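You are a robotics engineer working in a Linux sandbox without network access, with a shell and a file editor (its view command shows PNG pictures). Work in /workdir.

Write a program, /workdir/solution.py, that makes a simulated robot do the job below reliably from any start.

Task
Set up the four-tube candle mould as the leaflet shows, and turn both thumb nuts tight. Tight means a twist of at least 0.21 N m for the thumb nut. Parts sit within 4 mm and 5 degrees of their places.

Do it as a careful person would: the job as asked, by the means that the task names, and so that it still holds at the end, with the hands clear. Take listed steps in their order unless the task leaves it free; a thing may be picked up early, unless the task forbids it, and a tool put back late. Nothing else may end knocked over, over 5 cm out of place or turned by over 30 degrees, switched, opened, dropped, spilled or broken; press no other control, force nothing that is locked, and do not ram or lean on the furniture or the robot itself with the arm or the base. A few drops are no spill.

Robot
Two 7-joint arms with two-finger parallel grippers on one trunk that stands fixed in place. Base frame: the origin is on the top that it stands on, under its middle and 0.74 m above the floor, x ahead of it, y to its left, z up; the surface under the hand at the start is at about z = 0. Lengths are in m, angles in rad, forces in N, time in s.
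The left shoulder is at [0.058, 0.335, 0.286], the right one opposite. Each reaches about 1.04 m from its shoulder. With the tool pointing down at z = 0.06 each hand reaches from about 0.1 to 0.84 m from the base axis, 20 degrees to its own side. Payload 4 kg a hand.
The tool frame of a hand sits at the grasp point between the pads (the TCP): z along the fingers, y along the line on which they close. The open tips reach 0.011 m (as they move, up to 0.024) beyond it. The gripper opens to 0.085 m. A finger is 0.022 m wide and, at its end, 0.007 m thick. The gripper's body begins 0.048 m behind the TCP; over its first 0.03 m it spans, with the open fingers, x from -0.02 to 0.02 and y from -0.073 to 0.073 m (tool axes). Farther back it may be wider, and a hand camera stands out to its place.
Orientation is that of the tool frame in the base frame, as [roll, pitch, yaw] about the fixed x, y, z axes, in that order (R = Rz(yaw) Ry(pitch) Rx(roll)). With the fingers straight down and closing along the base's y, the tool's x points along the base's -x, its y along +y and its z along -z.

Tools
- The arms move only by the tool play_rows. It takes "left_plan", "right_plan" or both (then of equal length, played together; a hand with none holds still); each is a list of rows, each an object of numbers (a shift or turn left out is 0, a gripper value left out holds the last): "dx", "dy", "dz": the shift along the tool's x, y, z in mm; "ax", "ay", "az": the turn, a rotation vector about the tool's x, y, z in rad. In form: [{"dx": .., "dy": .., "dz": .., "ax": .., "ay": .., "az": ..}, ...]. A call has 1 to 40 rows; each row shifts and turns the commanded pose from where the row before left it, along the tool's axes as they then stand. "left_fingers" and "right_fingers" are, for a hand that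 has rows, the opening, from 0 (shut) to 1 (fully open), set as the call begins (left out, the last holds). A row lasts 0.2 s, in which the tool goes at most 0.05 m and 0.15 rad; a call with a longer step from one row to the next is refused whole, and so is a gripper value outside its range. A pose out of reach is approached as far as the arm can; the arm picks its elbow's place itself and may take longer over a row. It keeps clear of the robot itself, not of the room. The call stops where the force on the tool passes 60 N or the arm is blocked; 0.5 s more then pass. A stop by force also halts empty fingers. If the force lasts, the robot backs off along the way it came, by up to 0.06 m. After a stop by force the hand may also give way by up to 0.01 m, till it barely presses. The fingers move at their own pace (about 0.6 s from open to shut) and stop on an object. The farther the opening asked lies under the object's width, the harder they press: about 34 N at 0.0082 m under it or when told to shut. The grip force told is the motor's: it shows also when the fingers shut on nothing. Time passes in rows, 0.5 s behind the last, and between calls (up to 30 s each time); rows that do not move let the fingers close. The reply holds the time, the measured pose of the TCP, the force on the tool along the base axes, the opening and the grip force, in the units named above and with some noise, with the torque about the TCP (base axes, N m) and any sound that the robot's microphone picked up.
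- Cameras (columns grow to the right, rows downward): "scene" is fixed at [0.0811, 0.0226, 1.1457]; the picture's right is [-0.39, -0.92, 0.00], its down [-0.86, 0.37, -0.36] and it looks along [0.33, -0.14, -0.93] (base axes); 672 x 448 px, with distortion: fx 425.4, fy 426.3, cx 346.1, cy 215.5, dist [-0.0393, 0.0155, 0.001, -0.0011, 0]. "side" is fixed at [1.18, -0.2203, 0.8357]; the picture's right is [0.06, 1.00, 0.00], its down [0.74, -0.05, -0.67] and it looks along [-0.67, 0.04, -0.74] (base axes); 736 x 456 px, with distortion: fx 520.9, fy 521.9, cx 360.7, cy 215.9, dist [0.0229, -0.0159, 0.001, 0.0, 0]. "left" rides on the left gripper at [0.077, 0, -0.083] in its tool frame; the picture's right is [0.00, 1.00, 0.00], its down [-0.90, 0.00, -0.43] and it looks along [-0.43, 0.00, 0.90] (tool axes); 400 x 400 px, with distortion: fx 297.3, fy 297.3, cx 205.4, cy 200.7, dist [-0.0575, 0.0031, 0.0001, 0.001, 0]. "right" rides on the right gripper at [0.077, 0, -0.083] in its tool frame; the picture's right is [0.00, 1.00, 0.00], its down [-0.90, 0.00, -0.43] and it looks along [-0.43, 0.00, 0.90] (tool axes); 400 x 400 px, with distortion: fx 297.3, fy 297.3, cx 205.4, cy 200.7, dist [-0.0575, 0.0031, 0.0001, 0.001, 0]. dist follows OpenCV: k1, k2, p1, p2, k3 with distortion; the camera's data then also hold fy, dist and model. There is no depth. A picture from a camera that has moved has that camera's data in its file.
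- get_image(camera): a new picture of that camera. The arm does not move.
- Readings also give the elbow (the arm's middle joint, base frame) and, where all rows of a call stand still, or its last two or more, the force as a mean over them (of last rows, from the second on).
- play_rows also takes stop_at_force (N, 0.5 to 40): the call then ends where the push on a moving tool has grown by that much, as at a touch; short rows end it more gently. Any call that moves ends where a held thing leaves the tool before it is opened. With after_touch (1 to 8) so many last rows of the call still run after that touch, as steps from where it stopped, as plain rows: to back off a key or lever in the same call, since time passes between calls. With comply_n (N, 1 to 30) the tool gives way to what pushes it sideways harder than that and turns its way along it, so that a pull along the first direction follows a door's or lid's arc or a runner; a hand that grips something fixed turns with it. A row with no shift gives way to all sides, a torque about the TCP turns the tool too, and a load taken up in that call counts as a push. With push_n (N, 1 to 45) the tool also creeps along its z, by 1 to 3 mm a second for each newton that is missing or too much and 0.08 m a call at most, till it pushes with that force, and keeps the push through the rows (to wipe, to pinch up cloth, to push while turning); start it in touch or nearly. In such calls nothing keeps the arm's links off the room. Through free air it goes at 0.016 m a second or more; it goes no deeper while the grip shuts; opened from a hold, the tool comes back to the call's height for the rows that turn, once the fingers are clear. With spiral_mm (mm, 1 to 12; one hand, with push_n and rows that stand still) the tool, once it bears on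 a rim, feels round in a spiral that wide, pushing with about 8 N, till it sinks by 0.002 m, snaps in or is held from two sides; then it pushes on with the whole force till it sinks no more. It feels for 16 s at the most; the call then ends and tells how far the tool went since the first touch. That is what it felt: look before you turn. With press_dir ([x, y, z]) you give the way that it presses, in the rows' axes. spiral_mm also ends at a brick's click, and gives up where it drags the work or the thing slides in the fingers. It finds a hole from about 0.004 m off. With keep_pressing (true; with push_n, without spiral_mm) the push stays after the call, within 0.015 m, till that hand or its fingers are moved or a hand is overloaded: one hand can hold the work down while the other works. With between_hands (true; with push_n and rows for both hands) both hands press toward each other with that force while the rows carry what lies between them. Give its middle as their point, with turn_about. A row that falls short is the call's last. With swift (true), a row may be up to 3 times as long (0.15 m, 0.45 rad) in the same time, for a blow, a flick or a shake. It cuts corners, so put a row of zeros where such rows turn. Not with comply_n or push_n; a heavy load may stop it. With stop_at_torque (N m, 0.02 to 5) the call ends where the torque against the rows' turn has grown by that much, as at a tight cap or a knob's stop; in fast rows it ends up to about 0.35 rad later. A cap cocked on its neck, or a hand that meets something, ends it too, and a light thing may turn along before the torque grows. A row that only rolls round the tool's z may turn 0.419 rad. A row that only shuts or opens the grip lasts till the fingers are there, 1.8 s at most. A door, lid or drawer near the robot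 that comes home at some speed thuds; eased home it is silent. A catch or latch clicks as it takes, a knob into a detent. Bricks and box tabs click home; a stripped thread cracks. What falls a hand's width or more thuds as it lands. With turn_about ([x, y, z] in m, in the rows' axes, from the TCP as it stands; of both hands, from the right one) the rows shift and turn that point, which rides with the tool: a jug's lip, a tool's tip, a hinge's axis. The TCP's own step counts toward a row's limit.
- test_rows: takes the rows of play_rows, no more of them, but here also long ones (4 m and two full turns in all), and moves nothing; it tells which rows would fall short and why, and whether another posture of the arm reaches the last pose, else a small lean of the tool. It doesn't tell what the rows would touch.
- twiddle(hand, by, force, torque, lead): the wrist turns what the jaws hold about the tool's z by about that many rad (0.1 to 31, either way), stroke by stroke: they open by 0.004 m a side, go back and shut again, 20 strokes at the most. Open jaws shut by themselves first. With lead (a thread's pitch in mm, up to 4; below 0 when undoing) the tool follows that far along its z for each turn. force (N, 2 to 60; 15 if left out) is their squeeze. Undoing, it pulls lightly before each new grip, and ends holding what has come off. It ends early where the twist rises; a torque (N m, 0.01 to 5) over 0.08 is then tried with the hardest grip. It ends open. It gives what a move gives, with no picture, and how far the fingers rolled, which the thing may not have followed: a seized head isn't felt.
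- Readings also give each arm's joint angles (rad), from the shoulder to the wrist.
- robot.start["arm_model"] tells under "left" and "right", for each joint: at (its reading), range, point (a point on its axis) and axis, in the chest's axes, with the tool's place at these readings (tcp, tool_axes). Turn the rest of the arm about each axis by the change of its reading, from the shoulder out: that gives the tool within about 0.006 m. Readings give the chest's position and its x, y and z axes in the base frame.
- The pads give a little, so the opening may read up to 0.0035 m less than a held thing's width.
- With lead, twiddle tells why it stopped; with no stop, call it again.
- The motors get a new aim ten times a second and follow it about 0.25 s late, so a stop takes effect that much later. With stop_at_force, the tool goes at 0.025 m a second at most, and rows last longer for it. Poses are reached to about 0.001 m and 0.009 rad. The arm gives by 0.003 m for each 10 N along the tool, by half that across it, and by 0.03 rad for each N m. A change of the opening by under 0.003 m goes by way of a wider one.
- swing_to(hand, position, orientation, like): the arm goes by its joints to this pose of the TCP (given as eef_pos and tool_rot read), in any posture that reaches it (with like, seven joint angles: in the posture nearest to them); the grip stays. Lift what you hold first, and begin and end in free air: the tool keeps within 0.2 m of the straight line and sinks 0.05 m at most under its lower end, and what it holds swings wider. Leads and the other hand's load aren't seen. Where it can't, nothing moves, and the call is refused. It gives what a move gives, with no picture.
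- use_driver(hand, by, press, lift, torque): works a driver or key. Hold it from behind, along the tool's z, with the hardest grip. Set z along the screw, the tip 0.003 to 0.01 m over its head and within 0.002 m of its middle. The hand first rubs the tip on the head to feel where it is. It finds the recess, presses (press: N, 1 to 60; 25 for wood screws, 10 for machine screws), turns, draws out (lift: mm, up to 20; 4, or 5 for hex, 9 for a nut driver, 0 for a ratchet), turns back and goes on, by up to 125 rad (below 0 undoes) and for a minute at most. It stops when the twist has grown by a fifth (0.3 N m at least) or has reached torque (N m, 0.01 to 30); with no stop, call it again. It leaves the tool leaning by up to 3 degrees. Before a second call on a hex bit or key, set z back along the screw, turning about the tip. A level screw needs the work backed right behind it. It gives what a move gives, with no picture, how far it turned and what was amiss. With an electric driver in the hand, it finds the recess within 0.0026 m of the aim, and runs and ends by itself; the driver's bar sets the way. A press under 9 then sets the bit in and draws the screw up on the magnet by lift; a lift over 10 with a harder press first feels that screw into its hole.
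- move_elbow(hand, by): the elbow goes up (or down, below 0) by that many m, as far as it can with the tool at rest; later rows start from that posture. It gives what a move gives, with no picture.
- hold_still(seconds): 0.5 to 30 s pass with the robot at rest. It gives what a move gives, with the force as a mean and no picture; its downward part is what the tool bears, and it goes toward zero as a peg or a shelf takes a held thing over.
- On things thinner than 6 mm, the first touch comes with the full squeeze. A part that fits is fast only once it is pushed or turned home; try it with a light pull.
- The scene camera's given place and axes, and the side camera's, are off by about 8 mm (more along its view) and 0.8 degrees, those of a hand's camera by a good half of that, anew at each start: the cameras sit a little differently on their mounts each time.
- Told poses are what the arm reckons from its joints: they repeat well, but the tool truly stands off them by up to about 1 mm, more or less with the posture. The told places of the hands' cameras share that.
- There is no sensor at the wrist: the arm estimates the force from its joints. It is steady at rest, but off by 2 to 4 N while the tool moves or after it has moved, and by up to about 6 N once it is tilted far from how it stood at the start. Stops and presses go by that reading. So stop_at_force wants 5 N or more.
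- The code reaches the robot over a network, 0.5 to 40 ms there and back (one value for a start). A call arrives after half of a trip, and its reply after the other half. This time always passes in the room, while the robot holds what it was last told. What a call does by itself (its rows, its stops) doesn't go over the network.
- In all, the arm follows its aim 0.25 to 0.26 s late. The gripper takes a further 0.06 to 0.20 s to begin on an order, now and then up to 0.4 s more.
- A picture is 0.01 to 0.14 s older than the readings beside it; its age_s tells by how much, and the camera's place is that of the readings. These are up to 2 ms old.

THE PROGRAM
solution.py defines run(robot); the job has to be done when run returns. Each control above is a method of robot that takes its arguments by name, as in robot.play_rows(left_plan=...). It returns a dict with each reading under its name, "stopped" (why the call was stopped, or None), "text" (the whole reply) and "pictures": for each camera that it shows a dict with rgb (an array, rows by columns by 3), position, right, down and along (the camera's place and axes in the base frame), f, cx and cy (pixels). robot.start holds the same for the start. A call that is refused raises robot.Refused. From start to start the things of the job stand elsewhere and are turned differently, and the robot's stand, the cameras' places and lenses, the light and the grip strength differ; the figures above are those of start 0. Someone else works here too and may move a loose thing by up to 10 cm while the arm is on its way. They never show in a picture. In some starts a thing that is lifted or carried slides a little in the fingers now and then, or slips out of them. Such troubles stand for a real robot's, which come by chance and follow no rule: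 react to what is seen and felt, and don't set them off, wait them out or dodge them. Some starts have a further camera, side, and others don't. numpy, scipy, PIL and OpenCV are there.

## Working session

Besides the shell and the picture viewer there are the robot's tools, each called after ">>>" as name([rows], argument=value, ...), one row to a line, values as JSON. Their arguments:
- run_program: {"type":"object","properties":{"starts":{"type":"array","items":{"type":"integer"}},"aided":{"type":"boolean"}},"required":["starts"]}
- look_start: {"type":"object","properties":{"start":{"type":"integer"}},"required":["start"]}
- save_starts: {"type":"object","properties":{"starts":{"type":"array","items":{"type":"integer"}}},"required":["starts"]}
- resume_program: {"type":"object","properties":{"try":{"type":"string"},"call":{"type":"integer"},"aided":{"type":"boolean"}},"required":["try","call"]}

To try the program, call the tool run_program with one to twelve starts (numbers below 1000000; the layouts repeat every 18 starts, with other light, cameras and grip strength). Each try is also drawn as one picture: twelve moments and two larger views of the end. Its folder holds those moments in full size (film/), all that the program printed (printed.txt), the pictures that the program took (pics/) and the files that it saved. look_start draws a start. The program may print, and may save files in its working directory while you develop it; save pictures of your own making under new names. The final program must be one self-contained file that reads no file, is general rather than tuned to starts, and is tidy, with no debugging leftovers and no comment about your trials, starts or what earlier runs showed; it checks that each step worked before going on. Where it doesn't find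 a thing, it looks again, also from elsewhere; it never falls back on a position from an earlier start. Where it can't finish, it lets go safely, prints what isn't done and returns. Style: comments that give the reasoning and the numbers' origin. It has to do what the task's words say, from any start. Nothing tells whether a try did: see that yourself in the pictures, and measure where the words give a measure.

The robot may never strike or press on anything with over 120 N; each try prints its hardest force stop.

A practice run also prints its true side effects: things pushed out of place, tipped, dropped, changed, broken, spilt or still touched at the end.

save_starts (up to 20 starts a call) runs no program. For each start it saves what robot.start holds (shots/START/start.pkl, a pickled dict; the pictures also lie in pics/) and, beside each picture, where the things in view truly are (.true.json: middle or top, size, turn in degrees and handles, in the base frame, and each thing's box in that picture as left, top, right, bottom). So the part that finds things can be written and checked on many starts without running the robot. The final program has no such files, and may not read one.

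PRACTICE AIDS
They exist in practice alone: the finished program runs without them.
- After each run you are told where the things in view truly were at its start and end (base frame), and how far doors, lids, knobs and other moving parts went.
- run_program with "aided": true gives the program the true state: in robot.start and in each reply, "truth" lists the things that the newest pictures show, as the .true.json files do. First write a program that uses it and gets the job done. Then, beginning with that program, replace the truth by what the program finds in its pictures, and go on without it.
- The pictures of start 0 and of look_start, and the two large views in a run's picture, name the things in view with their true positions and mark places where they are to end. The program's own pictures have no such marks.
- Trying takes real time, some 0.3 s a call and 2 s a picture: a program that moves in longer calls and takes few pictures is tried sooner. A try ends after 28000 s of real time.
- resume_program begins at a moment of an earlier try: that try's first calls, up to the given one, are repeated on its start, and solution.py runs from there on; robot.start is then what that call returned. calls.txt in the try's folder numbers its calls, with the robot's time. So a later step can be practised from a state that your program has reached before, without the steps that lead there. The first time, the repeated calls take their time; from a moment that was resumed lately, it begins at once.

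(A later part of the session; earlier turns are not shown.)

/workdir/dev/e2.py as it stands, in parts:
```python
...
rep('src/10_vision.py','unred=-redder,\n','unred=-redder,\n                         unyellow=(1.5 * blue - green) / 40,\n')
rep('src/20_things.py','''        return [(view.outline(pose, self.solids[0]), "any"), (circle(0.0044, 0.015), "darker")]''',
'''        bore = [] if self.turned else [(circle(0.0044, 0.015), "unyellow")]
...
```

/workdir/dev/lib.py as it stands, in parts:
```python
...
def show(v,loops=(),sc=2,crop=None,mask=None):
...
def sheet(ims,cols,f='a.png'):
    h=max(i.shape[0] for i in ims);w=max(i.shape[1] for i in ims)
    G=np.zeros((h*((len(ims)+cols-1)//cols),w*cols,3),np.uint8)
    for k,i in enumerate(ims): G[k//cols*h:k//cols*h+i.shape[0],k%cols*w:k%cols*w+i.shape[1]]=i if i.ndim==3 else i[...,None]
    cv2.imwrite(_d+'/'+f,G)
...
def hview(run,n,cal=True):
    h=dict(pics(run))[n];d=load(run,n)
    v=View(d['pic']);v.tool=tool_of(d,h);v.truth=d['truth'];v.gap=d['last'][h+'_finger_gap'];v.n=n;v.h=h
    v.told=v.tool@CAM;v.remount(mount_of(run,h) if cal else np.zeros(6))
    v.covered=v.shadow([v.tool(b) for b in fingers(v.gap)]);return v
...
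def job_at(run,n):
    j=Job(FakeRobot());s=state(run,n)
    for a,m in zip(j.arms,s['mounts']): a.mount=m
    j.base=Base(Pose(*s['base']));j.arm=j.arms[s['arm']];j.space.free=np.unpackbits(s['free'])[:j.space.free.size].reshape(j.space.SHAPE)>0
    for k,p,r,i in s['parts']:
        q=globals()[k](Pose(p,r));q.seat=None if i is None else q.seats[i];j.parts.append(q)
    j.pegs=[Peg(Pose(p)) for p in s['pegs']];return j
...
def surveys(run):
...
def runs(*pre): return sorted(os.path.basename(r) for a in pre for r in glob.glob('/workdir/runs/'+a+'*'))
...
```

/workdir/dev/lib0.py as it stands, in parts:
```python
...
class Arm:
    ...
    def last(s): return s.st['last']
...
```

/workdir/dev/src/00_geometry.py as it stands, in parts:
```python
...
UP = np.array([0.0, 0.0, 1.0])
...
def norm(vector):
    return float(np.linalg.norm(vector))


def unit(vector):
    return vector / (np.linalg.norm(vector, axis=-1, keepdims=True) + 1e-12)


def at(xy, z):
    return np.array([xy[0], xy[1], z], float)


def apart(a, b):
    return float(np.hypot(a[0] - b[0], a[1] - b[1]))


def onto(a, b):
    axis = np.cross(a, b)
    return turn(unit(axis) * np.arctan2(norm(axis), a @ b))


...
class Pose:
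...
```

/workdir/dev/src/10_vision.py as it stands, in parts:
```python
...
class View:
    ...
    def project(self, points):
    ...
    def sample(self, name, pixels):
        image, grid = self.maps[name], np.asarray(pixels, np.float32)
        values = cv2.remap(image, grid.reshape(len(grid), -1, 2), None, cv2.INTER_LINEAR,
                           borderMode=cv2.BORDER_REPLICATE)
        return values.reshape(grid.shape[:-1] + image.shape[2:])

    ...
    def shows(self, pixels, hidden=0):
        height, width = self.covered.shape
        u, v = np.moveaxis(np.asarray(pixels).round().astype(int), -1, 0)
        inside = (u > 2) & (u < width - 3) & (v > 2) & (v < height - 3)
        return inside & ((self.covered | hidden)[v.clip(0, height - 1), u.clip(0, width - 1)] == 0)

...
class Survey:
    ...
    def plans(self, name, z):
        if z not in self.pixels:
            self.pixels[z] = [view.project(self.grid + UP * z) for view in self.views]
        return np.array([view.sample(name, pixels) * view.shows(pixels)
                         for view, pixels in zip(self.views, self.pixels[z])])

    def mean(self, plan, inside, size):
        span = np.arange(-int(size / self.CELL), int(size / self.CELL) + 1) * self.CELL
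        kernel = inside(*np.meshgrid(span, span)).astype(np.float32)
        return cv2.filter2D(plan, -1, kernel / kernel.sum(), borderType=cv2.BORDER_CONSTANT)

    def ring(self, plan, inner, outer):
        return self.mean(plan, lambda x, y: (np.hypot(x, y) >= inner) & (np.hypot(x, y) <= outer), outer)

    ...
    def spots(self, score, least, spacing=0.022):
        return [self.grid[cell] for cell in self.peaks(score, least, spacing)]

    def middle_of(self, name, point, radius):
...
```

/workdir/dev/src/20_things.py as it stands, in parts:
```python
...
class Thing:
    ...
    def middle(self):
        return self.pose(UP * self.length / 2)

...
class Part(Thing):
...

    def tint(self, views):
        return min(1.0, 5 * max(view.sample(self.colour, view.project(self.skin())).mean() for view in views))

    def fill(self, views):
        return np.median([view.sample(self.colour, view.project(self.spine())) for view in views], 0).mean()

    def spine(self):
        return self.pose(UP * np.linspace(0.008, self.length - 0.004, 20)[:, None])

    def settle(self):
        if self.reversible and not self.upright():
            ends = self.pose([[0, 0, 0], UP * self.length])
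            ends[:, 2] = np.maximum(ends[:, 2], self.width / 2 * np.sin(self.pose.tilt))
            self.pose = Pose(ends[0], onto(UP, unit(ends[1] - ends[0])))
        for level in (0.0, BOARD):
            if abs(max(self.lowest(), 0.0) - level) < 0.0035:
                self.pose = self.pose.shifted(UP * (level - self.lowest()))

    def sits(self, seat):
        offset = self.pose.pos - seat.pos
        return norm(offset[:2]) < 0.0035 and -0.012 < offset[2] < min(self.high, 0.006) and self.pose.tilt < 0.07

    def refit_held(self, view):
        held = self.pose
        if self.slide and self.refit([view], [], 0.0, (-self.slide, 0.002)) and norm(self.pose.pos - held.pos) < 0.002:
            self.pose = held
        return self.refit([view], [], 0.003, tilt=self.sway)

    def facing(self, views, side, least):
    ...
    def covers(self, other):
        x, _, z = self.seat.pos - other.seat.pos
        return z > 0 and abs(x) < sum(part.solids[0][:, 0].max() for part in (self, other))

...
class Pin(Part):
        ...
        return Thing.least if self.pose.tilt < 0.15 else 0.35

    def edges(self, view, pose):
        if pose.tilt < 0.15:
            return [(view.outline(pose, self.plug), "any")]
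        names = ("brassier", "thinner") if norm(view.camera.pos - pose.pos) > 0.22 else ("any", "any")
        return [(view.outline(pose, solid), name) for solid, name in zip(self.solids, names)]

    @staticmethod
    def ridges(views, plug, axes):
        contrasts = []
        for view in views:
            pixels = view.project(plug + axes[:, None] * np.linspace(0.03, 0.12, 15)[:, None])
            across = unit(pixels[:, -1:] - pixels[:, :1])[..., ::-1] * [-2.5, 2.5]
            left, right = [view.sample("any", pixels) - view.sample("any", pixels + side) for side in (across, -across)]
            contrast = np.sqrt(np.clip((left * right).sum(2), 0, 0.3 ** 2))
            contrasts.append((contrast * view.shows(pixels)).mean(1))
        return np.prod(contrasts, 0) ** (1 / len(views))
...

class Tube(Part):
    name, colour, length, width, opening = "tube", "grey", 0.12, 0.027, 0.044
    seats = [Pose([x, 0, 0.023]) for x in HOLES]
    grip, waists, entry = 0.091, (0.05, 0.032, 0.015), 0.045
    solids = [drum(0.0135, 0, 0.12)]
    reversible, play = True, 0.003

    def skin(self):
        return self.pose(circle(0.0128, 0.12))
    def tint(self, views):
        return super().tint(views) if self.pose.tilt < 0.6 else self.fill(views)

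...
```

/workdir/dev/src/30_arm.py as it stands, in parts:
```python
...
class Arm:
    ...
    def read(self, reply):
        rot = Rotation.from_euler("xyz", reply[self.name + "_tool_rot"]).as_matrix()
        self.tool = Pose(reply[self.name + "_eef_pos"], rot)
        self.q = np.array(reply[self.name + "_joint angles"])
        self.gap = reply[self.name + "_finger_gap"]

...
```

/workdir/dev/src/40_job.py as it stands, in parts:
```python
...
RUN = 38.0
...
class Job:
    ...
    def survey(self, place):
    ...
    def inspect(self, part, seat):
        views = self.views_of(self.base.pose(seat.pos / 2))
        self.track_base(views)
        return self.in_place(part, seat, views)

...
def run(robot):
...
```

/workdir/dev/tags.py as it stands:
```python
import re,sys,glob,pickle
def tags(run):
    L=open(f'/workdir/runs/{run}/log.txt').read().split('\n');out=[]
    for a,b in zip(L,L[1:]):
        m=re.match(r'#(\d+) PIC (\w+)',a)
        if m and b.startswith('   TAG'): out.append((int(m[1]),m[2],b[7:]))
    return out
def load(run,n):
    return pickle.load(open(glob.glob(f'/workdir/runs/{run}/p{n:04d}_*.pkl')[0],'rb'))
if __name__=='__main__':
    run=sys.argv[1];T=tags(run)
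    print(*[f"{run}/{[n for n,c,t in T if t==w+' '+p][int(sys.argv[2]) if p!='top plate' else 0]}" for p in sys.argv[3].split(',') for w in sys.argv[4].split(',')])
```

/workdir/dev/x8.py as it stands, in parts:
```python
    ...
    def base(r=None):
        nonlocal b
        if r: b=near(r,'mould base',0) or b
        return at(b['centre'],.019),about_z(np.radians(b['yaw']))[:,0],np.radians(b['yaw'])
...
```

>>> run_program(starts=[312,316,314,301,303,307], aided=true)

```text
start 312: the program ran to its end; ended at 3215 s after 1913 calls; force stops 0; side effects: none; picture: runs/025_start312/film.png
truly, at the start (base frame, m): mould base middle [0.438, 0.0, 0.082], turned -131.0 degrees; wick pin middle [0.699, -0.094, 0.083], turned 143.0 degrees; mould tube middle [0.778, -0.155, 0.069], turned 143.0 degrees; wick pin middle [0.659, -0.147, 0.083], turned 143.0 degrees; mould tube middle [0.738, -0.207, 0.069], turned 143.0 degrees; wick pin middle [0.619, -0.199, 0.083], turned 143.0 degrees; mould tube middle [0.698, -0.26, 0.069], turned 143.0 degrees; wick pin middle [0.579, -0.251, 0.083], turned 143.0 degrees; mould tube middle [0.658, -0.312, 0.069], turned 143.0 degrees; top plate middle [0.241, 0.156, 0.03], turned -138.0 degrees; spacer sleeve middle [0.155, 0.214, 0.068], turned 132.0 degrees; spacer sleeve middle [0.103, 0.167, 0.068], turned 132.0 degrees; thumb nut middle [0.353, 0.126, 0.008], turned 63.0 degrees; thumb nut middle [0.261, -0.005, 0.008], turned 133.0 degrees; stock carton middle [0.077, -0.789, 0.311], turned 136.0 degrees; pan board middle [0.197, 0.204, 0.012], turned 132.0 degrees
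truly, at the end (base frame, m): mould base middle [0.438, 0.0, 0.082], turned -131.0 degrees; wick pin middle [0.427, -0.014, 0.081], turned 154.0 degrees; mould tube middle [0.451, 0.015, 0.083], turned 123.0 degrees; wick pin middle [0.382, -0.063, 0.081], turned 159.0 degrees; mould tube middle [0.431, -0.011, 0.085], turned 153.0 degrees; wick pin middle [0.451, 0.015, 0.081], turned 21.0 degrees; mould tube middle [0.476, 0.042, 0.083], turned -168.0 degrees; wick pin middle [0.476, 0.042, 0.081], turned -55.0 degrees; mould tube middle [0.246, 0.056, 0.014], turned 120.0 degrees; top plate middle [0.337, 0.041, 0.041], turned 133.0 degrees; spacer sleeve middle [0.515, 0.089, 0.078], turned 50.0 degrees; spacer sleeve middle [0.362, -0.09, 0.078], turned -86.0 degrees; thumb nut middle [0.353, 0.121, 0.008], turned 50.0 degrees; thumb nut middle [0.261, -0.005, 0.008], turned 133.0 degrees; tube board middle [0.686, -0.209, 0.012], turned 143.0 degrees; mould leaflet middle [0.293, -0.246, 0.133], turned 141.0 degrees
Looking again: the wick pin is not between the fingers.
Looking again: knock.
Looking again: the wick pin is not between the fingers.
Looking again: the wick pin is not between the fingers.
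Looking again: the tube does not go into its place.
Looking again: the wick pin is not where it was seen.
Looking again: the wick pin is not between the fingers.
Looking again: the wick pin is not between the fingers.
Looking again: the wick pin is not between the fingers.
Looking again: the tube does not go into its place.
Looking again: knock.
Looking again: the tube has to wait till the mould is checked.
Looking again: drop.
Looking again: the fingers met something over the tube.
Looking again: the fingers met something over the tube.
Trying once more: too many attempts at a tube.
Looking again: the fingers met something over the tube.
Looking again: the tube has to wait till the mould is checked.
Looking again: the tube has to wait till the mould is checked.
Looking again: the wick pin cannot be taken as it lies.
Looking again: the wick pin is not between the fingers.
Looking again: the wick pin cannot be taken as it lies.
Looking again: the tube does not go into its place.
Stopped: no wick pin is to be seen.
Not done: 2 x wick pin not in place, 2 x tube not in place, 1 x top plate not in place, 2 x thumb nut not in place, 2 x thumb nut not tight.

start 316: the program ran to its end; ended at 1681 s after 963 calls; force stops 0; side effects: none; picture: runs/025_start316/film.png
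truly, at the start (base frame, m): mould base middle [0.406, 0.033, 0.082], turned 35.0 degrees; wick pin middle [0.732, -0.129, 0.083], turned 136.0 degrees; mould tube middle [0.804, -0.198, 0.069], turned 136.0 degrees; wick pin middle [0.687, -0.177, 0.083], turned 136.0 degrees; mould tube middle [0.759, -0.246, 0.069], turned 136.0 degrees; wick pin middle [0.641, -0.224, 0.083], turned 136.0 degrees; mould tube middle [0.713, -0.294, 0.069], turned 136.0 degrees; wick pin middle [0.595, -0.272, 0.083], turned 136.0 degrees; mould tube middle [0.667, -0.341, 0.069], turned 136.0 degrees; top plate middle [0.28, 0.168, 0.03], turned -140.0 degrees; spacer sleeve middle [0.197, 0.228, 0.068], turned 130.0 degrees; spacer sleeve middle [0.143, 0.183, 0.068], turned 130.0 degrees; thumb nut middle [0.22, 0.308, 0.017], turned 79.0 degrees; thumb nut middle [0.156, 0.291, 0.017], turned 68.0 degrees; mould leaflet middle [0.281, -0.244, 0.133], turned 134.0 degrees; pan board middle [0.238, 0.218, 0.012], turned 130.0 degrees
truly, at the end (base frame, m): mould base middle [0.406, 0.033, 0.082], turned 35.0 degrees; wick pin middle [0.422, 0.043, 0.081], turned 171.0 degrees; mould tube middle [0.422, 0.043, 0.083], turned -63.0 degrees; wick pin middle [0.39, 0.021, 0.081], turned -70.0 degrees; mould tube middle [0.39, 0.021, 0.083], turned 20.0 degrees; wick pin middle [0.36, 0.0, 0.081], turned -8.0 degrees; mould tube middle [0.36, 0.0, 0.083], turned 18.0 degrees; wick pin middle [0.452, 0.066, 0.081], turned 59.0 degrees; mould tube middle [0.452, 0.065, 0.083], turned 172.0 degrees; top plate middle [0.406, 0.032, 0.145], turned -145.0 degrees; spacer sleeve middle [0.502, 0.101, 0.078], turned 142.0 degrees; spacer sleeve middle [0.31, -0.036, 0.078], turned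 -149.0 degrees; thumb nut middle [0.31, -0.036, 0.157], turned 112.0 degrees; thumb nut middle [0.502, 0.101, 0.157], turned 21.0 degrees; tube board middle [0.707, -0.242, 0.012], turned 136.0 degrees
Looking again: knock.
Looking again: the wick pin is not between the fingers.
Looking again: the wick pin is not between the fingers.
Looking again: the tube does not sit in its place.
Looking again: the tube has to wait till the mould is checked.
Looking again: knock.
Looking again: the tube has to wait till the mould is checked.
Looking again: drop.
Looking again: drop.
Looking again: it is not clear how the thumb nut lies.
Not done: 2 x thumb nut not tight.

start 314: the program ran to its end; ended at 1663 s after 1031 calls; force stops 0; side effects: none; picture: runs/025_start314/film.png
truly, at the start (base frame, m): mould base middle [0.547, 0.044, 0.082], turned 133.0 degrees; wick pin middle [0.74, -0.127, 0.083], turned 129.0 degrees; mould tube middle [0.802, -0.206, 0.069], turned 129.0 degrees; wick pin middle [0.688, -0.169, 0.083], turned 129.0 degrees; mould tube middle [0.751, -0.247, 0.069], turned 129.0 degrees; wick pin middle [0.637, -0.21, 0.083], turned 129.0 degrees; mould tube middle [0.699, -0.288, 0.069], turned 129.0 degrees; wick pin middle [0.585, -0.251, 0.083], turned 129.0 degrees; mould tube middle [0.648, -0.329, 0.069], turned 129.0 degrees; top plate middle [0.326, 0.171, 0.03], turned -142.0 degrees; spacer sleeve middle [0.245, 0.235, 0.068], turned 128.0 degrees; spacer sleeve middle [0.19, 0.192, 0.068], turned 128.0 degrees; thumb nut middle [0.392, -0.066, 0.008], turned 45.0 degrees; thumb nut middle [0.086, 0.183, 0.008], turned 27.0 degrees; stock carton middle [0.077, -0.789, 0.311], turned 136.0 degrees; pan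 board middle [0.286, 0.223, 0.012], turned 128.0 degrees
truly, at the end (base frame, m): mould base middle [0.547, 0.044, 0.082], turned 133.0 degrees; wick pin middle [0.534, 0.058, 0.081], turned -164.0 degrees; mould tube middle [0.534, 0.058, 0.083], turned -99.0 degrees; wick pin middle [0.508, 0.085, 0.081], turned 172.0 degrees; mould tube middle [0.508, 0.085, 0.083], turned -121.0 degrees; wick pin middle [0.56, 0.029, 0.081], turned 104.0 degrees; mould tube middle [0.559, 0.029, 0.083], turned -99.0 degrees; wick pin middle [0.647, -0.074, 0.023], turned 53.0 degrees; mould tube middle [0.491, -0.118, 0.06], turned 175.0 degrees; top plate middle [0.326, 0.171, 0.03], turned -142.0 degrees; spacer sleeve middle [0.245, 0.235, 0.068], turned 128.0 degrees; spacer sleeve middle [0.19, 0.192, 0.068], turned 128.0 degrees; thumb nut middle [0.392, -0.066, 0.008], turned 45.0 degrees; thumb nut middle [0.086, 0.183, 0.008], turned 27.0 degrees; tube board middle [0.7, -0.236, 0.012], turned 129.0 degrees
Looking again: knock.
Looking again: the wick pin is not between the fingers.
Looking again: the wick pin is not between the fingers.
Looking again: the tube does not sit in its place.
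Looking again: the tube has to wait till the mould is checked.
Looking again: the wick pin cannot be taken as it lies.
Looking again: the wick pin cannot be taken as it lies.
Trying once more: no wick pin is to be seen.
Looking again: the wick pin cannot be taken as it lies.
Looking again: the wick pin cannot be taken as it lies.
Looking again: the wick pin is not where it was seen.
Stopped: no wick pin is to be seen.
Not done: 1 x wick pin not in place, 1 x tube not in place, 2 x spacer sleeve not in place, 1 x top plate not in place, 2 x thumb nut not in place, 2 x thumb nut not tight.

start 301: the program ran to its end; ended at 1642 s after 909 calls; force stops 0; side effects: none; picture: runs/025_start301/film.png
truly, at the start (base frame, m): mould base middle [0.479, 0.008, 0.082], turned 111.0 degrees; wick pin middle [0.768, -0.155, 0.083], turned 136.0 degrees; mould tube middle [0.839, -0.225, 0.069], turned 136.0 degrees; wick pin middle [0.722, -0.202, 0.083], turned 136.0 degrees; mould tube middle [0.794, -0.272, 0.069], turned 136.0 degrees; wick pin middle [0.676, -0.25, 0.083], turned 136.0 degrees; mould tube middle [0.748, -0.319, 0.069], turned 136.0 degrees; wick pin middle [0.63, -0.297, 0.083], turned 136.0 degrees; mould tube middle [0.702, -0.367, 0.069], turned 136.0 degrees; top plate middle [0.31, 0.197, 0.03], turned -137.0 degrees; spacer sleeve middle [0.223, 0.253, 0.068], turned 133.0 degrees; spacer sleeve middle [0.172, 0.204, 0.068], turned 133.0 degrees; thumb nut middle [0.121, 0.041, 0.008], turned -24.0 degrees; thumb nut middle [0.278, 0.407, 0.017], turned 95.0 degrees; mould leaflet middle [0.27, -0.206, 0.133], turned 134.0 degrees; pan board middle [0.265, 0.244, 0.012], turned 133.0 degrees
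truly, at the end (base frame, m): mould base middle [0.479, 0.008, 0.082], turned 111.0 degrees; wick pin middle [0.485, -0.01, 0.081], turned -84.0 degrees; mould tube middle [0.485, -0.01, 0.083], turned 156.0 degrees; wick pin middle [0.459, 0.061, 0.081], turned -160.0 degrees; mould tube middle [0.46, 0.062, 0.083], turned -136.0 degrees; wick pin middle [0.472, 0.026, 0.081], turned -91.0 degrees; mould tube middle [0.472, 0.026, 0.083], turned -68.0 degrees; wick pin middle [0.499, -0.046, 0.081], turned 35.0 degrees; mould tube middle [0.499, -0.046, 0.083], turned 89.0 degrees; top plate middle [0.48, 0.008, 0.145], turned 111.0 degrees; spacer sleeve middle [0.521, -0.103, 0.078], turned 19.0 degrees; spacer sleeve middle [0.437, 0.118, 0.078], turned 131.0 degrees; thumb nut middle [0.521, -0.103, 0.157], turned -56.0 degrees; thumb nut middle [0.438, 0.118, 0.157], turned 82.0 degrees; tube board middle [0.742, -0.268, 0.012], turned 136.0 degrees
Looking again: knock.
Looking again: knock.
Looking again: drop.
Looking again: drop.
Looking again: the thumb nut does not go into its place.
Not done: 2 x thumb nut not tight.

start 303: the program ran to its end; ended at 2310 s after 1371 calls; force stops 0; side effects: none; picture: runs/025_start303/film.png
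truly, at the start (base frame, m): mould base middle [0.435, -0.01, 0.082], turned -34.0 degrees; wick pin middle [0.717, -0.123, 0.083], turned 148.0 degrees; mould tube middle [0.802, -0.176, 0.069], turned 148.0 degrees; wick pin middle [0.683, -0.179, 0.083], turned 148.0 degrees; mould tube middle [0.767, -0.232, 0.069], turned 148.0 degrees; wick pin middle [0.648, -0.235, 0.083], turned 148.0 degrees; mould tube middle [0.733, -0.288, 0.069], turned 148.0 degrees; wick pin middle [0.613, -0.291, 0.083], turned 148.0 degrees; mould tube middle [0.698, -0.344, 0.069], turned 148.0 degrees; top plate middle [0.279, 0.176, 0.03], turned -138.0 degrees; spacer sleeve middle [0.193, 0.233, 0.068], turned 132.0 degrees; spacer sleeve middle [0.142, 0.185, 0.068], turned 132.0 degrees; thumb nut middle [0.473, 0.169, 0.008], turned 20.0 degrees; thumb nut middle [0.281, 0.416, 0.008], turned 52.0 degrees; mould leaflet middle [0.249, -0.194, 0.133], turned 138.0 degrees; pan board middle [0.236, 0.224, 0.012], turned 132.0 degrees
truly, at the end (base frame, m): mould base middle [0.435, -0.01, 0.082], turned -34.0 degrees; wick pin middle [0.419, 0.0, 0.081], turned -110.0 degrees; mould tube middle [0.419, 0.0, 0.083], turned 114.0 degrees; wick pin middle [0.388, 0.023, 0.081], turned -78.0 degrees; mould tube middle [0.388, 0.023, 0.083], turned -168.0 degrees; mould tube middle [0.45, -0.021, 0.083], turned -68.0 degrees; wick pin middle [0.482, -0.042, 0.081], turned -141.0 degrees; mould tube middle [0.481, -0.042, 0.083], turned 131.0 degrees; top plate middle [0.434, -0.01, 0.145], turned 146.0 degrees; spacer sleeve middle [0.533, -0.076, 0.078], turned -172.0 degrees; spacer sleeve middle [0.339, 0.056, 0.078], turned 167.0 degrees; thumb nut middle [0.533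, -0.076, 0.157], turned 101.0 degrees; tube board middle [0.716, -0.239, 0.012], turned 148.0 degrees
Looking again: knock.
Looking again: the wick pin is not between the fingers.
Looking again: the wick pin is not between the fingers.
Looking again: the tube does not go into its place.
Looking again: the wick pin is not between the fingers.
Looking again: the tube does not go into its place.
Looking again: knock.
Looking again: the tube has to wait till the mould is checked.
Looking again: drop.
Looking again: drop.
Trying once more: no thumb nut is to be seen.
Stopped: no thumb nut is to be seen.
Not done: 1 x thumb nut not in place, 2 x thumb nut not tight.

start 307: the program ran to its end; ended at 3358 s after 1667 calls; force stops 0; side effects: none; picture: runs/025_start307/film.png
truly, at the start (base frame, m): mould base middle [0.552, -0.086, 0.082], turned -119.0 degrees; wick pin middle [0.731, -0.129, 0.083], turned 143.0 degrees; mould tube middle [0.811, -0.189, 0.069], turned 143.0 degrees; wick pin middle [0.692, -0.182, 0.083], turned 143.0 degrees; mould tube middle [0.772, -0.242, 0.069], turned 143.0 degrees; wick pin middle [0.652, -0.235, 0.083], turned 143.0 degrees; mould tube middle [0.733, -0.295, 0.069], turned 143.0 degrees; wick pin middle [0.613, -0.288, 0.083], turned 143.0 degrees; mould tube middle [0.693, -0.348, 0.069], turned 143.0 degrees; top plate middle [0.361, 0.105, 0.03], turned -147.0 degrees; spacer sleeve middle [0.286, 0.175, 0.068], turned 123.0 degrees; spacer sleeve middle [0.227, 0.136, 0.068], turned 123.0 degrees; thumb nut middle [0.345, 0.254, 0.017], turned -131.0 degrees; thumb nut middle [0.207, 0.335, 0.008], turned -157.0 degrees; mould leaflet middle [0.264, -0.216, 0.133], turned 131.0 degrees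; pan board middle [0.326, 0.159, 0.012], turned 123.0 degrees
truly, at the end (base frame, m): mould base middle [0.552, -0.086, 0.082], turned -119.0 degrees; wick pin middle [0.525, -0.136, 0.081], turned 46.0 degrees; mould tube middle [0.525, -0.137, 0.083], turned 15.0 degrees; wick pin middle [0.579, -0.037, 0.081], turned 178.0 degrees; mould tube middle [0.579, -0.037, 0.083], turned -179.0 degrees; wick pin middle [0.561, -0.069, 0.081], turned 177.0 degrees; mould tube middle [0.562, -0.069, 0.083], turned -156.0 degrees; wick pin middle [0.543, -0.104, 0.081], turned 67.0 degrees; mould tube middle [0.543, -0.104, 0.083], turned 46.0 degrees; top plate middle [0.553, -0.087, 0.145], turned 61.0 degrees; spacer sleeve middle [0.495, -0.19, 0.078], turned 98.0 degrees; spacer sleeve middle [0.609, 0.017, 0.078], turned 5.0 degrees; thumb nut middle [0.494, -0.189, 0.157], turned -167.0 degrees; thumb nut middle [0.61, 0.017, 0.157], turned 83.0 degrees; tube board middle [0.72, -0.245, 0.012], turned 143.0 degrees
Looking again: knock.
Looking again: the tube does not go into its place.
Looking again: knock.
Looking again: the tube has to wait till the mould is checked.
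Looking again: the tube is not seen in the hand.
Looking again: drop.
Looking again: the top plate is not between the fingers.
Looking again: the fingers met something over the top plate.
Looking again: the fingers met something over the top plate.
Looking again: drop.
Looking again: the fingers met something over the top plate.
Looking again: the fingers met something over the top plate.
Looking again: the fingers met something over the top plate.
Trying once more: too many attempts at a top plate.
Looking again: the fingers met something over the top plate.
Looking again: the thumb nut is not between the fingers.
Not done: 2 x thumb nut not tight.
```

```bash
cd /workdir/dev; export OMP_NUM_THREADS=1; cat > t62.py <<'E'
# t62.py RUN name : history of the true places of a kind of thing
import pickle,sys,numpy as np
C=pickle.load(open(f'../runs/{sys.argv[1]}/calls.pkl','rb'));seen=[]
for i,c in enumerate(C):
    for t in c[2].get('truth') or []:
        if sys.argv[2] in t['name']:
            k=next((s for s in seen if np.linalg.norm(np.subtract(s[0],t['centre']))<.004 and abs(s[1]-t['tilt'])<4),None)
            if k: k[3]=i+1
            else: seen.append([t['centre'],t['tilt'],i+1,i+1])
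for s in seen:
    if s[3]-s[2]>=int((sys.argv+[0])[3]): print(s)
E
python t62.py 025_start303 nut; grep -n "DROP\|KNOCK" -A1 ../runs/025_start303/log.txt | cut -c1-120
```

```text
[[0.473, 0.169, 0.008], 0, 1, 1072]
[[0.281, 0.416, 0.008], 0, 1, 1140]
[[0.35, -0.015, -0.652], 128, 1073, 1073]
[[0.325, -0.058, -0.67], 19, 1074, 1235]
[[0.281, 0.416, 0.032], 2, 1141, 1141]
[[0.281, 0.415, 0.203], 2, 1142, 1143]
[[0.533, -0.077, 0.203], 1, 1144, 1146]
[[0.533, -0.076, 0.18], 1, 1147, 1149]
[[0.533, -0.076, 0.157], 0, 1150, 1371]
357:KNOCK wick pin 0.04648877716002701
358-#216 [403] play_ r {'n': 15} p [462.7 -70.9 160.9] r [3.141 0.002 0.97 ] F [ 1.1 -0.4  1.1] M [0.06 0.19 0.08] g 0.0
--
1902:KNOCK tube 0.0379023012374343
1903-#860 [1422] play_ r {'n': 11} p [380.2   9.9 151.2] r [ 3.141 -0.002  0.976] F [0.3 0.2 0.4] M [ 0.1  -0.08 -0.04] 
--
2239:DROP top plate 0.06171197051084276
2240-#1039 [1730] play_ l {'left_fingers': 0.778, 'n': 3} p [289.  163.6 218.5] r [-3.138  0.     0.668] F [-0.8 -2.2 -0
--
2374:DROP top plate 0.3341328289657035
2375-#1073 [1806] play_ l {'left_fingers': 0.778, 'n': 3} p [337.7 105.8 218.8] r [-3.127 -0.002  0.26 ] F [-0.3 -1.7  0
```

View /workdir/runs/025_start303/film.png

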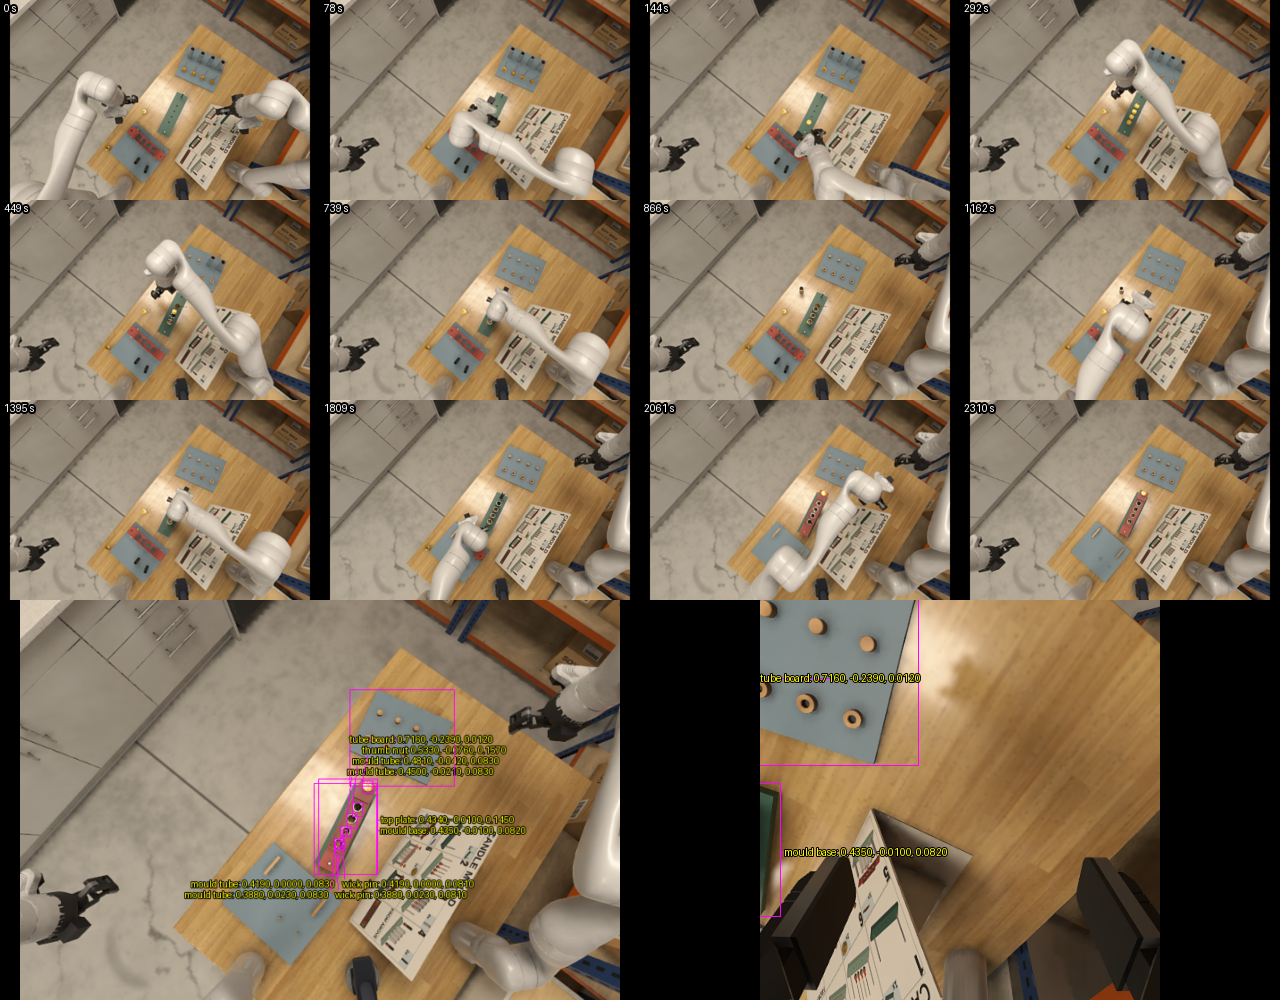

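```bash
cd /workdir/dev; export OMP_NUM_THREADS=1; ./sg 025_start303 216 300 150 | grep -v "swing\|^ *tube\|thumb\|track_base" | head -70
```

```text
#216 [403] r {n: 15} p [462.7 -70.9 160.9] g 0.0 17.2
#217 [404] r {n: 3} p [504.8 -10. 160.6] g 0.0 17.1
#218 [406] r {n: 4} p [504.3 -10.1 219.] g 0.0 16.8
>> recover tube 
>> let_go
#219 [407] r {f: 0.165, n: 3} p [504.4 -10.1 219.1] g 13.9 0.0
>> survey [0.732 -0.289 0.069]
#221 [411] r {f: 1.0, n: 3} p [684.2 -212.5 346.1] g 85.3 0.1
<< survey cpu 1.4 
>> survey [0.435 -0.011 0.]
<< survey cpu 2.4 
>> inspect wick pin 
>> survey [0.435 -0.011 0.]
<< survey cpu 1.3 
>> install wick pin 
>> plan wick pin 
<< plan cpu 0.2 (left, pick tilt 0.20 yaw -0.60 h 0.128)
>> fetch left wick pin 
#259 [484] l {n: 5} p [478.8 -44.5 220.4] g 85.3 0.0
#260 [486] l {f: 0.235, n: 3} p [478.9 -44.5 220.3] g 20.1 0.0
 FIT fetch wick pin q 0.88 at [481.5 -45.4 16.2] d [0.4 0.9 0.] tilt 0.0 err [12.5 16.6 6.2] ttilt 21.0
#262 [487] l {n: 2} p [479.6 -43.6 197.8] g 20.1 0.1
 FIT fetch wick pin q 0.91 at [481.4 -45.3 16.2] d [-0.1 0.1 -0.] tilt 0.0 err [12.4 16.7 6.2] ttilt 21.0
#264 [488] l {n: 2} p [479.4 -43.6 197.9] g 20.1 0.1
#265 [491] l {sf: 7, n: 11} p [479. -43.3 142.9] g 20.1 0.1
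#266 [492] l {f: 0.0, n: 3} p [479. -43.3 143.] g 0.0 15.5
#267 [493] l {n: 1} p [479. -43.3 143.] g 0.0 16.1
!! TROUBLE fetch the wick pin is not between the fingers
!! TROUBLE install the wick pin is not between the fingers
>> recover wick pin 
>> let_go
#268 [494] l {f: 0.165, n: 3} p [479. -43.3 143.] g 13.9 0.0
#269 [496] l {n: 4} p [479. -43.3 220.2] g 13.9 0.1
>> survey [0.482 -0.045 0.088]
#271 [500] l {f: 1.0, n: 3} p [502.4 43.8 346.5] g 85.3 0.0
<< survey cpu 1.1 
>> install wick pin 
>> plan wick pin 
<< plan cpu 0.2 (left, pick tilt 0.20 yaw -0.99 h 0.128)
>> fetch left wick pin 
#284 [518] l {f: 0.235, n: 3} p [479.4 -42.5 220.2] g 20.1 0.1
 FIT fetch wick pin q 0.87 at [482.2 -45. 16.6] d [1.6 0.2 -0.] tilt 0.0 err [13.2 17. 6.6] ttilt 21.0
#286 [519] l {n: 2} p [480.4 -42.3 198.4] g 20.1 0.0
 FIT fetch wick pin q 0.90 at [481.8 -45.2 16.6] d [-0.4 -0.1 -0.] tilt 0.0 err [12.8 16.8 6.6] ttilt 21.0
#288 [520] l {n: 2} p [480.1 -42.3 198.3] g 20.1 0.1
#289 [523] l {sf: 7, n: 11} p [479.6 -42.2 143.7] g 20.1 0.2
#290 [524] l {f: 0.0, n: 3} p [479.6 -42.2 143.7] g 0.0 16.8
#291 [525] l {n: 1} p [479.6 -42.2 143.7] g 0.0 16.8
!! TROUBLE fetch the wick pin is not between the fingers
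!! TROUBLE install the wick pin is not between the fingers
>> recover wick pin 
>> let_go
#292 [526] l {f: 0.165, n: 3} p [479.6 -42.2 143.7] g 13.9 0.1
#293 [528] l {n: 4} p [479.8 -42.4 221.5] g 13.9 0.0
>> survey [0.482 -0.045 0.089]
#295 [532] l {f: 1.0, n: 3} p [502.8 43.5 346.5] g 85.3 0.1
<< survey cpu 1.0 
```

```bash
cd /workdir/dev; export OMP_NUM_THREADS=1; cat > t63.py <<'E'
# pins on the base: what the shaft search says
from lib import *
from multiprocessing import Pool
height = np.linspace(1, -0.35, 8000);az=np.arange(len(height))*np.pi*(3-np.sqrt(5));AX=np.column_stack([*(np.sqrt(1-height**2)*[np.cos(az),np.sin(az)]),height])
def one(run):
    out=[];last=[]
    for p,N in surveys(run):
        V=[hview(run,n) for n in N];S=Survey(V,p)
        for t in V[0].truth or []:
            c=np.array(t['centre'])
            if t['name']!='wick pin' or not 4<t['tilt']<45 or not S.covers(c) or sum(norm(c-l)<.003 for l in last)>=3: continue
            last.append(c)
            sp=[s for s in S.spots(S.ring(S.plans("brass",0.024).mean(0),0,0.013),0.22) if apart(s,c)<.04]
            if not sp: out.append((f'{run[9:]}/{N[0]} nospot',None));continue
            s=min(sp,key=lambda s:apart(s,c));plug=S.middle_of('brass',at(s,.024),.02);C=Pin.ridges(V,plug,AX);a=AX[C.argmax()];tr=unit(c-at(plug,.027))
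            q=Pin(Pose(plug-a*.016,onto(UP,a)))
            out.append((f"{run[9:]}/{N[0]} t{t['tilt']} plugz {plug[2]*1e3:.0f} best {C.max():.2f} tilt {np.degrees(np.arccos(a[2])):.0f} off {np.degrees(np.arccos(a@tr)):.0f} up {C[height>.998].max():.2f} near-true {C[AX@tr>.997].max():.2f}",np.hstack([show(v,[q.spine()[::3]],1.4,(v.project(c),70)) for v in V])))
    return out
if __name__=='__main__':
    R=sum(Pool(2).map(one,runs(*sys.argv[1:])),[]);print('\n'.join(r[0] for r in R));sheet([r[1] for r in R if r[1] is not None][::3][:10],2)
E
python t63.py 025
```

```text
301/340 nospot
301/358 nospot
303/228 t21 plugz 31 best 0.12 tilt 22 off 1 up 0.06 near-true 0.12
303/246 t21 plugz 31 best 0.12 tilt 22 off 1 up 0.06 near-true 0.12
303/272 t21 plugz 31 best 0.18 tilt 22 off 1 up 0.03 near-true 0.18
303/872 nospot
303/890 nospot
307/229 t15 plugz 28 best 0.19 tilt 16 off 1 up 0.04 near-true 0.19
307/285 t15 plugz 28 best 0.17 tilt 10 off 2 up 0.04 near-true 0.17
307/435 nospot
307/453 nospot
312/285 t24 plugz 32 best 0.24 tilt 25 off 3 up 0.04 near-true 0.24
312/303 t24 plugz 34 best 0.25 tilt 24 off 2 up 0.08 near-true 0.25
312/327 t24 plugz 33 best 0.25 tilt 25 off 3 up 0.07 near-true 0.25
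312/466 t22 plugz 31 best 0.12 tilt 22 off 1 up 0.03 near-true 0.12
312/484 t22 plugz 33 best 0.25 tilt 24 off 3 up 0.05 near-true 0.25
312/511 t22 plugz 29 best 0.18 tilt 22 off 0 up 0.04 near-true 0.18
312/1072 t15 plugz 13 best 0.08 tilt 12 off 21 up 0.06 near-true 0.04
312/1090 nospot
312/1788 nospot
312/1812 nospot
312/1830 nospot
314/225 t23 plugz 29 best 0.23 tilt 24 off 1 up 0.06 near-true 0.23
314/243 t23 plugz 30 best 0.26 tilt 24 off 1 up 0.06 near-true 0.26
314/269 t23 plugz 30 best 0.21 tilt 24 off 2 up 0.04 near-true 0.21
316/229 t22 plugz 29 best 0.16 tilt 21 off 1 up 0.05 near-true 0.16
316/247 t22 plugz 31 best 0.14 tilt 24 off 1 up 0.04 near-true 0.14
316/271 t22 plugz 31 best 0.12 tilt 23 off 1 up 0.05 near-true 0.12
316/607 t20 plugz -5 best 0.08 tilt 5 off 36 up 0.04 near-true 0.07
316/625 t20 plugz -8 best 0.08 tilt 25 off 11 up 0.04 near-true 0.06
```

View /workdir/dev/a.png

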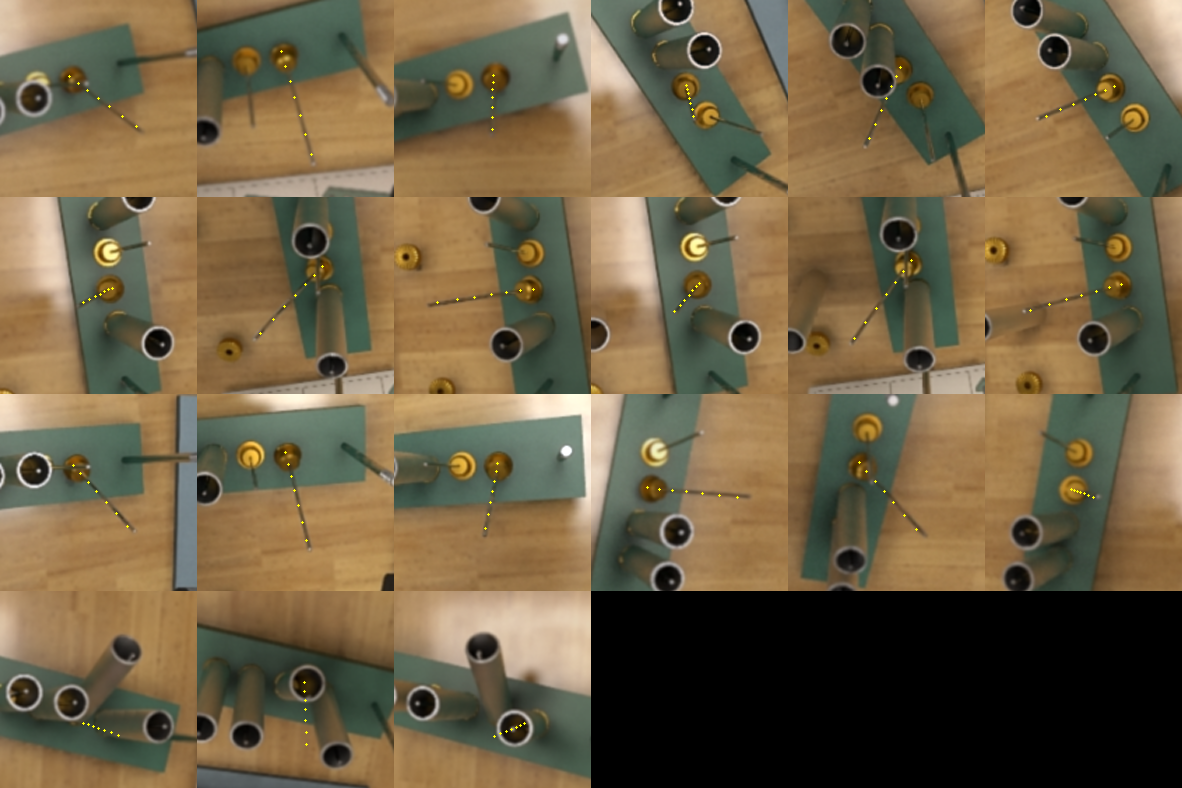

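```bash
cd /workdir/dev; export OMP_NUM_THREADS=1; python - <<'E'
from rep import *
s=open('src/20_things.py').read()
a=s.index('    @staticmethod\n    def ridges');b=s.index('class Tube(Part)')
s=s[:a]+'''    def tint(self, views):
        leans = self.pose.tilt < 0.15 and self.shaft(views, self.pose(UP * 0.016))[2] < 0.985
        return 0.0 if leans else super().tint(views)

    @staticmethod
    def shaft(views, plug):
        height = np.linspace(1, -0.35, 8000)
        azimuth = np.arange(len(height)) * np.pi * (3 - np.sqrt(5))
        axes = np.column_stack([*(np.sqrt(1 - height ** 2) * [np.cos(azimuth), np.sin(azimuth)]), height])
        contrast = np.ones(len(axes))
        for view in views:
            pixels = view.project(plug + axes[:, None] * np.linspace(0.03, 0.12, 15)[:, None])
            across = unit(pixels[:, -1:] - pixels[:, :1])[..., ::-1] * [-2.5, 2.5]
            left, right = [view.sample("any", pixels) - view.sample("any", pixels + side) for side in (across, -across)]
            ridge = np.sqrt(np.clip((left * right).sum(2), 0, 0.3 ** 2))
            contrast *= (ridge * view.shows(pixels)).mean(1) ** (1 / len(views))
        axis = axes[contrast.argmax()]
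        return UP if axis[2] > 0.99 or contrast.max() < max(0.1, 1.5 * contrast[height > 0.998].max()) else axis

    @classmethod
    def guesses(cls, survey):
        for spot in survey.spots(survey.ring(survey.plans("brass", 0.024).mean(0), 0, 0.013), 0.22):
            plug = survey.middle_of("brass", at(spot, 0.024), 0.02)
            axis = cls.shaft(survey.views, plug)
            yield Pose(plug - axis * 0.016, onto(UP, axis))


'''+s[b:]
open('src/20_things.py','w').write(s)
E
cat > t63.py <<'E'
# leaning pins on the base: does the seat check reject them, does the survey find them
from lib import *
from multiprocessing import Pool
def one(run):
    out=[];last=[]
    for p,N in surveys(run):
        V=[hview(run,n) for n in N];S=Survey(V,p)
        for t in V[0].truth or []:
            c=np.array(t['centre'])
            if t['name']!='wick pin' or not 4<t['tilt']<45 or not S.covers(c) or sum(norm(c-l)<.003 for l in last)>=4 or any(u['name']=='mould tube' and apart(u['centre'],c)<.015 for u in V[0].truth): continue
            last.append(c);j=job_at(run,N[0]);j.views_of=lambda p:V
            seat=min(Pin.seats,key=lambda s:apart(j.base.pose(s.pos),c));j.parts=[q for q in j.parts if q.seat and q.seat is not seat]
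            ok=j.inspect(Pin(Pose(c)),seat);j.survey(p);q=min((q for q in j.parts if type(q) is Pin),key=lambda q:norm(q.middle()-c))
            out.append(f"{run[9:]}/{N[0]} t{t['tilt']} seated {int(ok)} found {np.degrees(q.pose.tilt):.0f} d{norm(q.middle()-c)*1e3:.0f} q{getattr(q,'score',0):.2f}")
    return out
if __name__=='__main__': print('\n'.join(sum(Pool(2).map(one,runs(*sys.argv[1:])),[])))
E
python t63.py 025; python t60.py 022 023 024 | grep pin
```

```text
303/228 t21 seated 0 found 0 d44 q0.00
303/246 t21 seated 0 found 0 d44 q0.00
303/272 t21 seated 0 found 21 d4 q0.36
303/296 t21 seated 0 found 20 d4 q0.36
307/229 t15 seated 0 found 0 d41 q0.00
307/285 t15 seated 0 found 12 d3 q0.36
312/285 t24 seated 0 found 24 d5 q0.39
312/303 t24 seated 0 found 0 d47 q0.00
312/327 t24 seated 0 found 25 d1 q0.36
312/351 t24 seated 0 found 25 d1 q0.39
312/466 t22 seated 0 found 0 d41 q0.00
312/484 t22 seated 0 found 0 d41 q0.00
312/511 t22 seated 0 found 22 d3 q0.46
312/517 t22 seated 0 found 0 d41 q0.00
312/1788 t24 seated 0 found 0 d65 q0.00
312/1812 t24 seated 0 found 0 d66 q0.00
312/1830 t24 seated 0 found 0 d66 q0.00
312/1851 t24 seated 0 found 0 d103 q0.00
314/225 t23 seated 0 found 22 d1 q0.45
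314/243 t23 seated 0 found 23 d1 q0.54
314/269 t23 seated 0 found 23 d5 q0.50
314/293 t23 seated 0 found 23 d1 q0.46
316/229 t22 seated 0 found 0 d46 q0.00
316/247 t22 seated 0 found 20 d2 q0.37
316/271 t22 seated 0 found 0 d46 q0.00
316/295 t22 seated 0 found 0 d46 q0.00
wick pin 449 bad 3 q [0.27 0.78 0.82 0.86] z [-5.38 -3.87 -0.    4.14  6.58]
022_start305 272 wick pin 0.019 0.27 [0. 0. 0.]
023_start314 233 wick pin -0.057 0.91 [ 0.71 -0.21  5.5 ]
024_start314 233 wick pin -0.057 0.88 [0.92 0.26 6.58]
```

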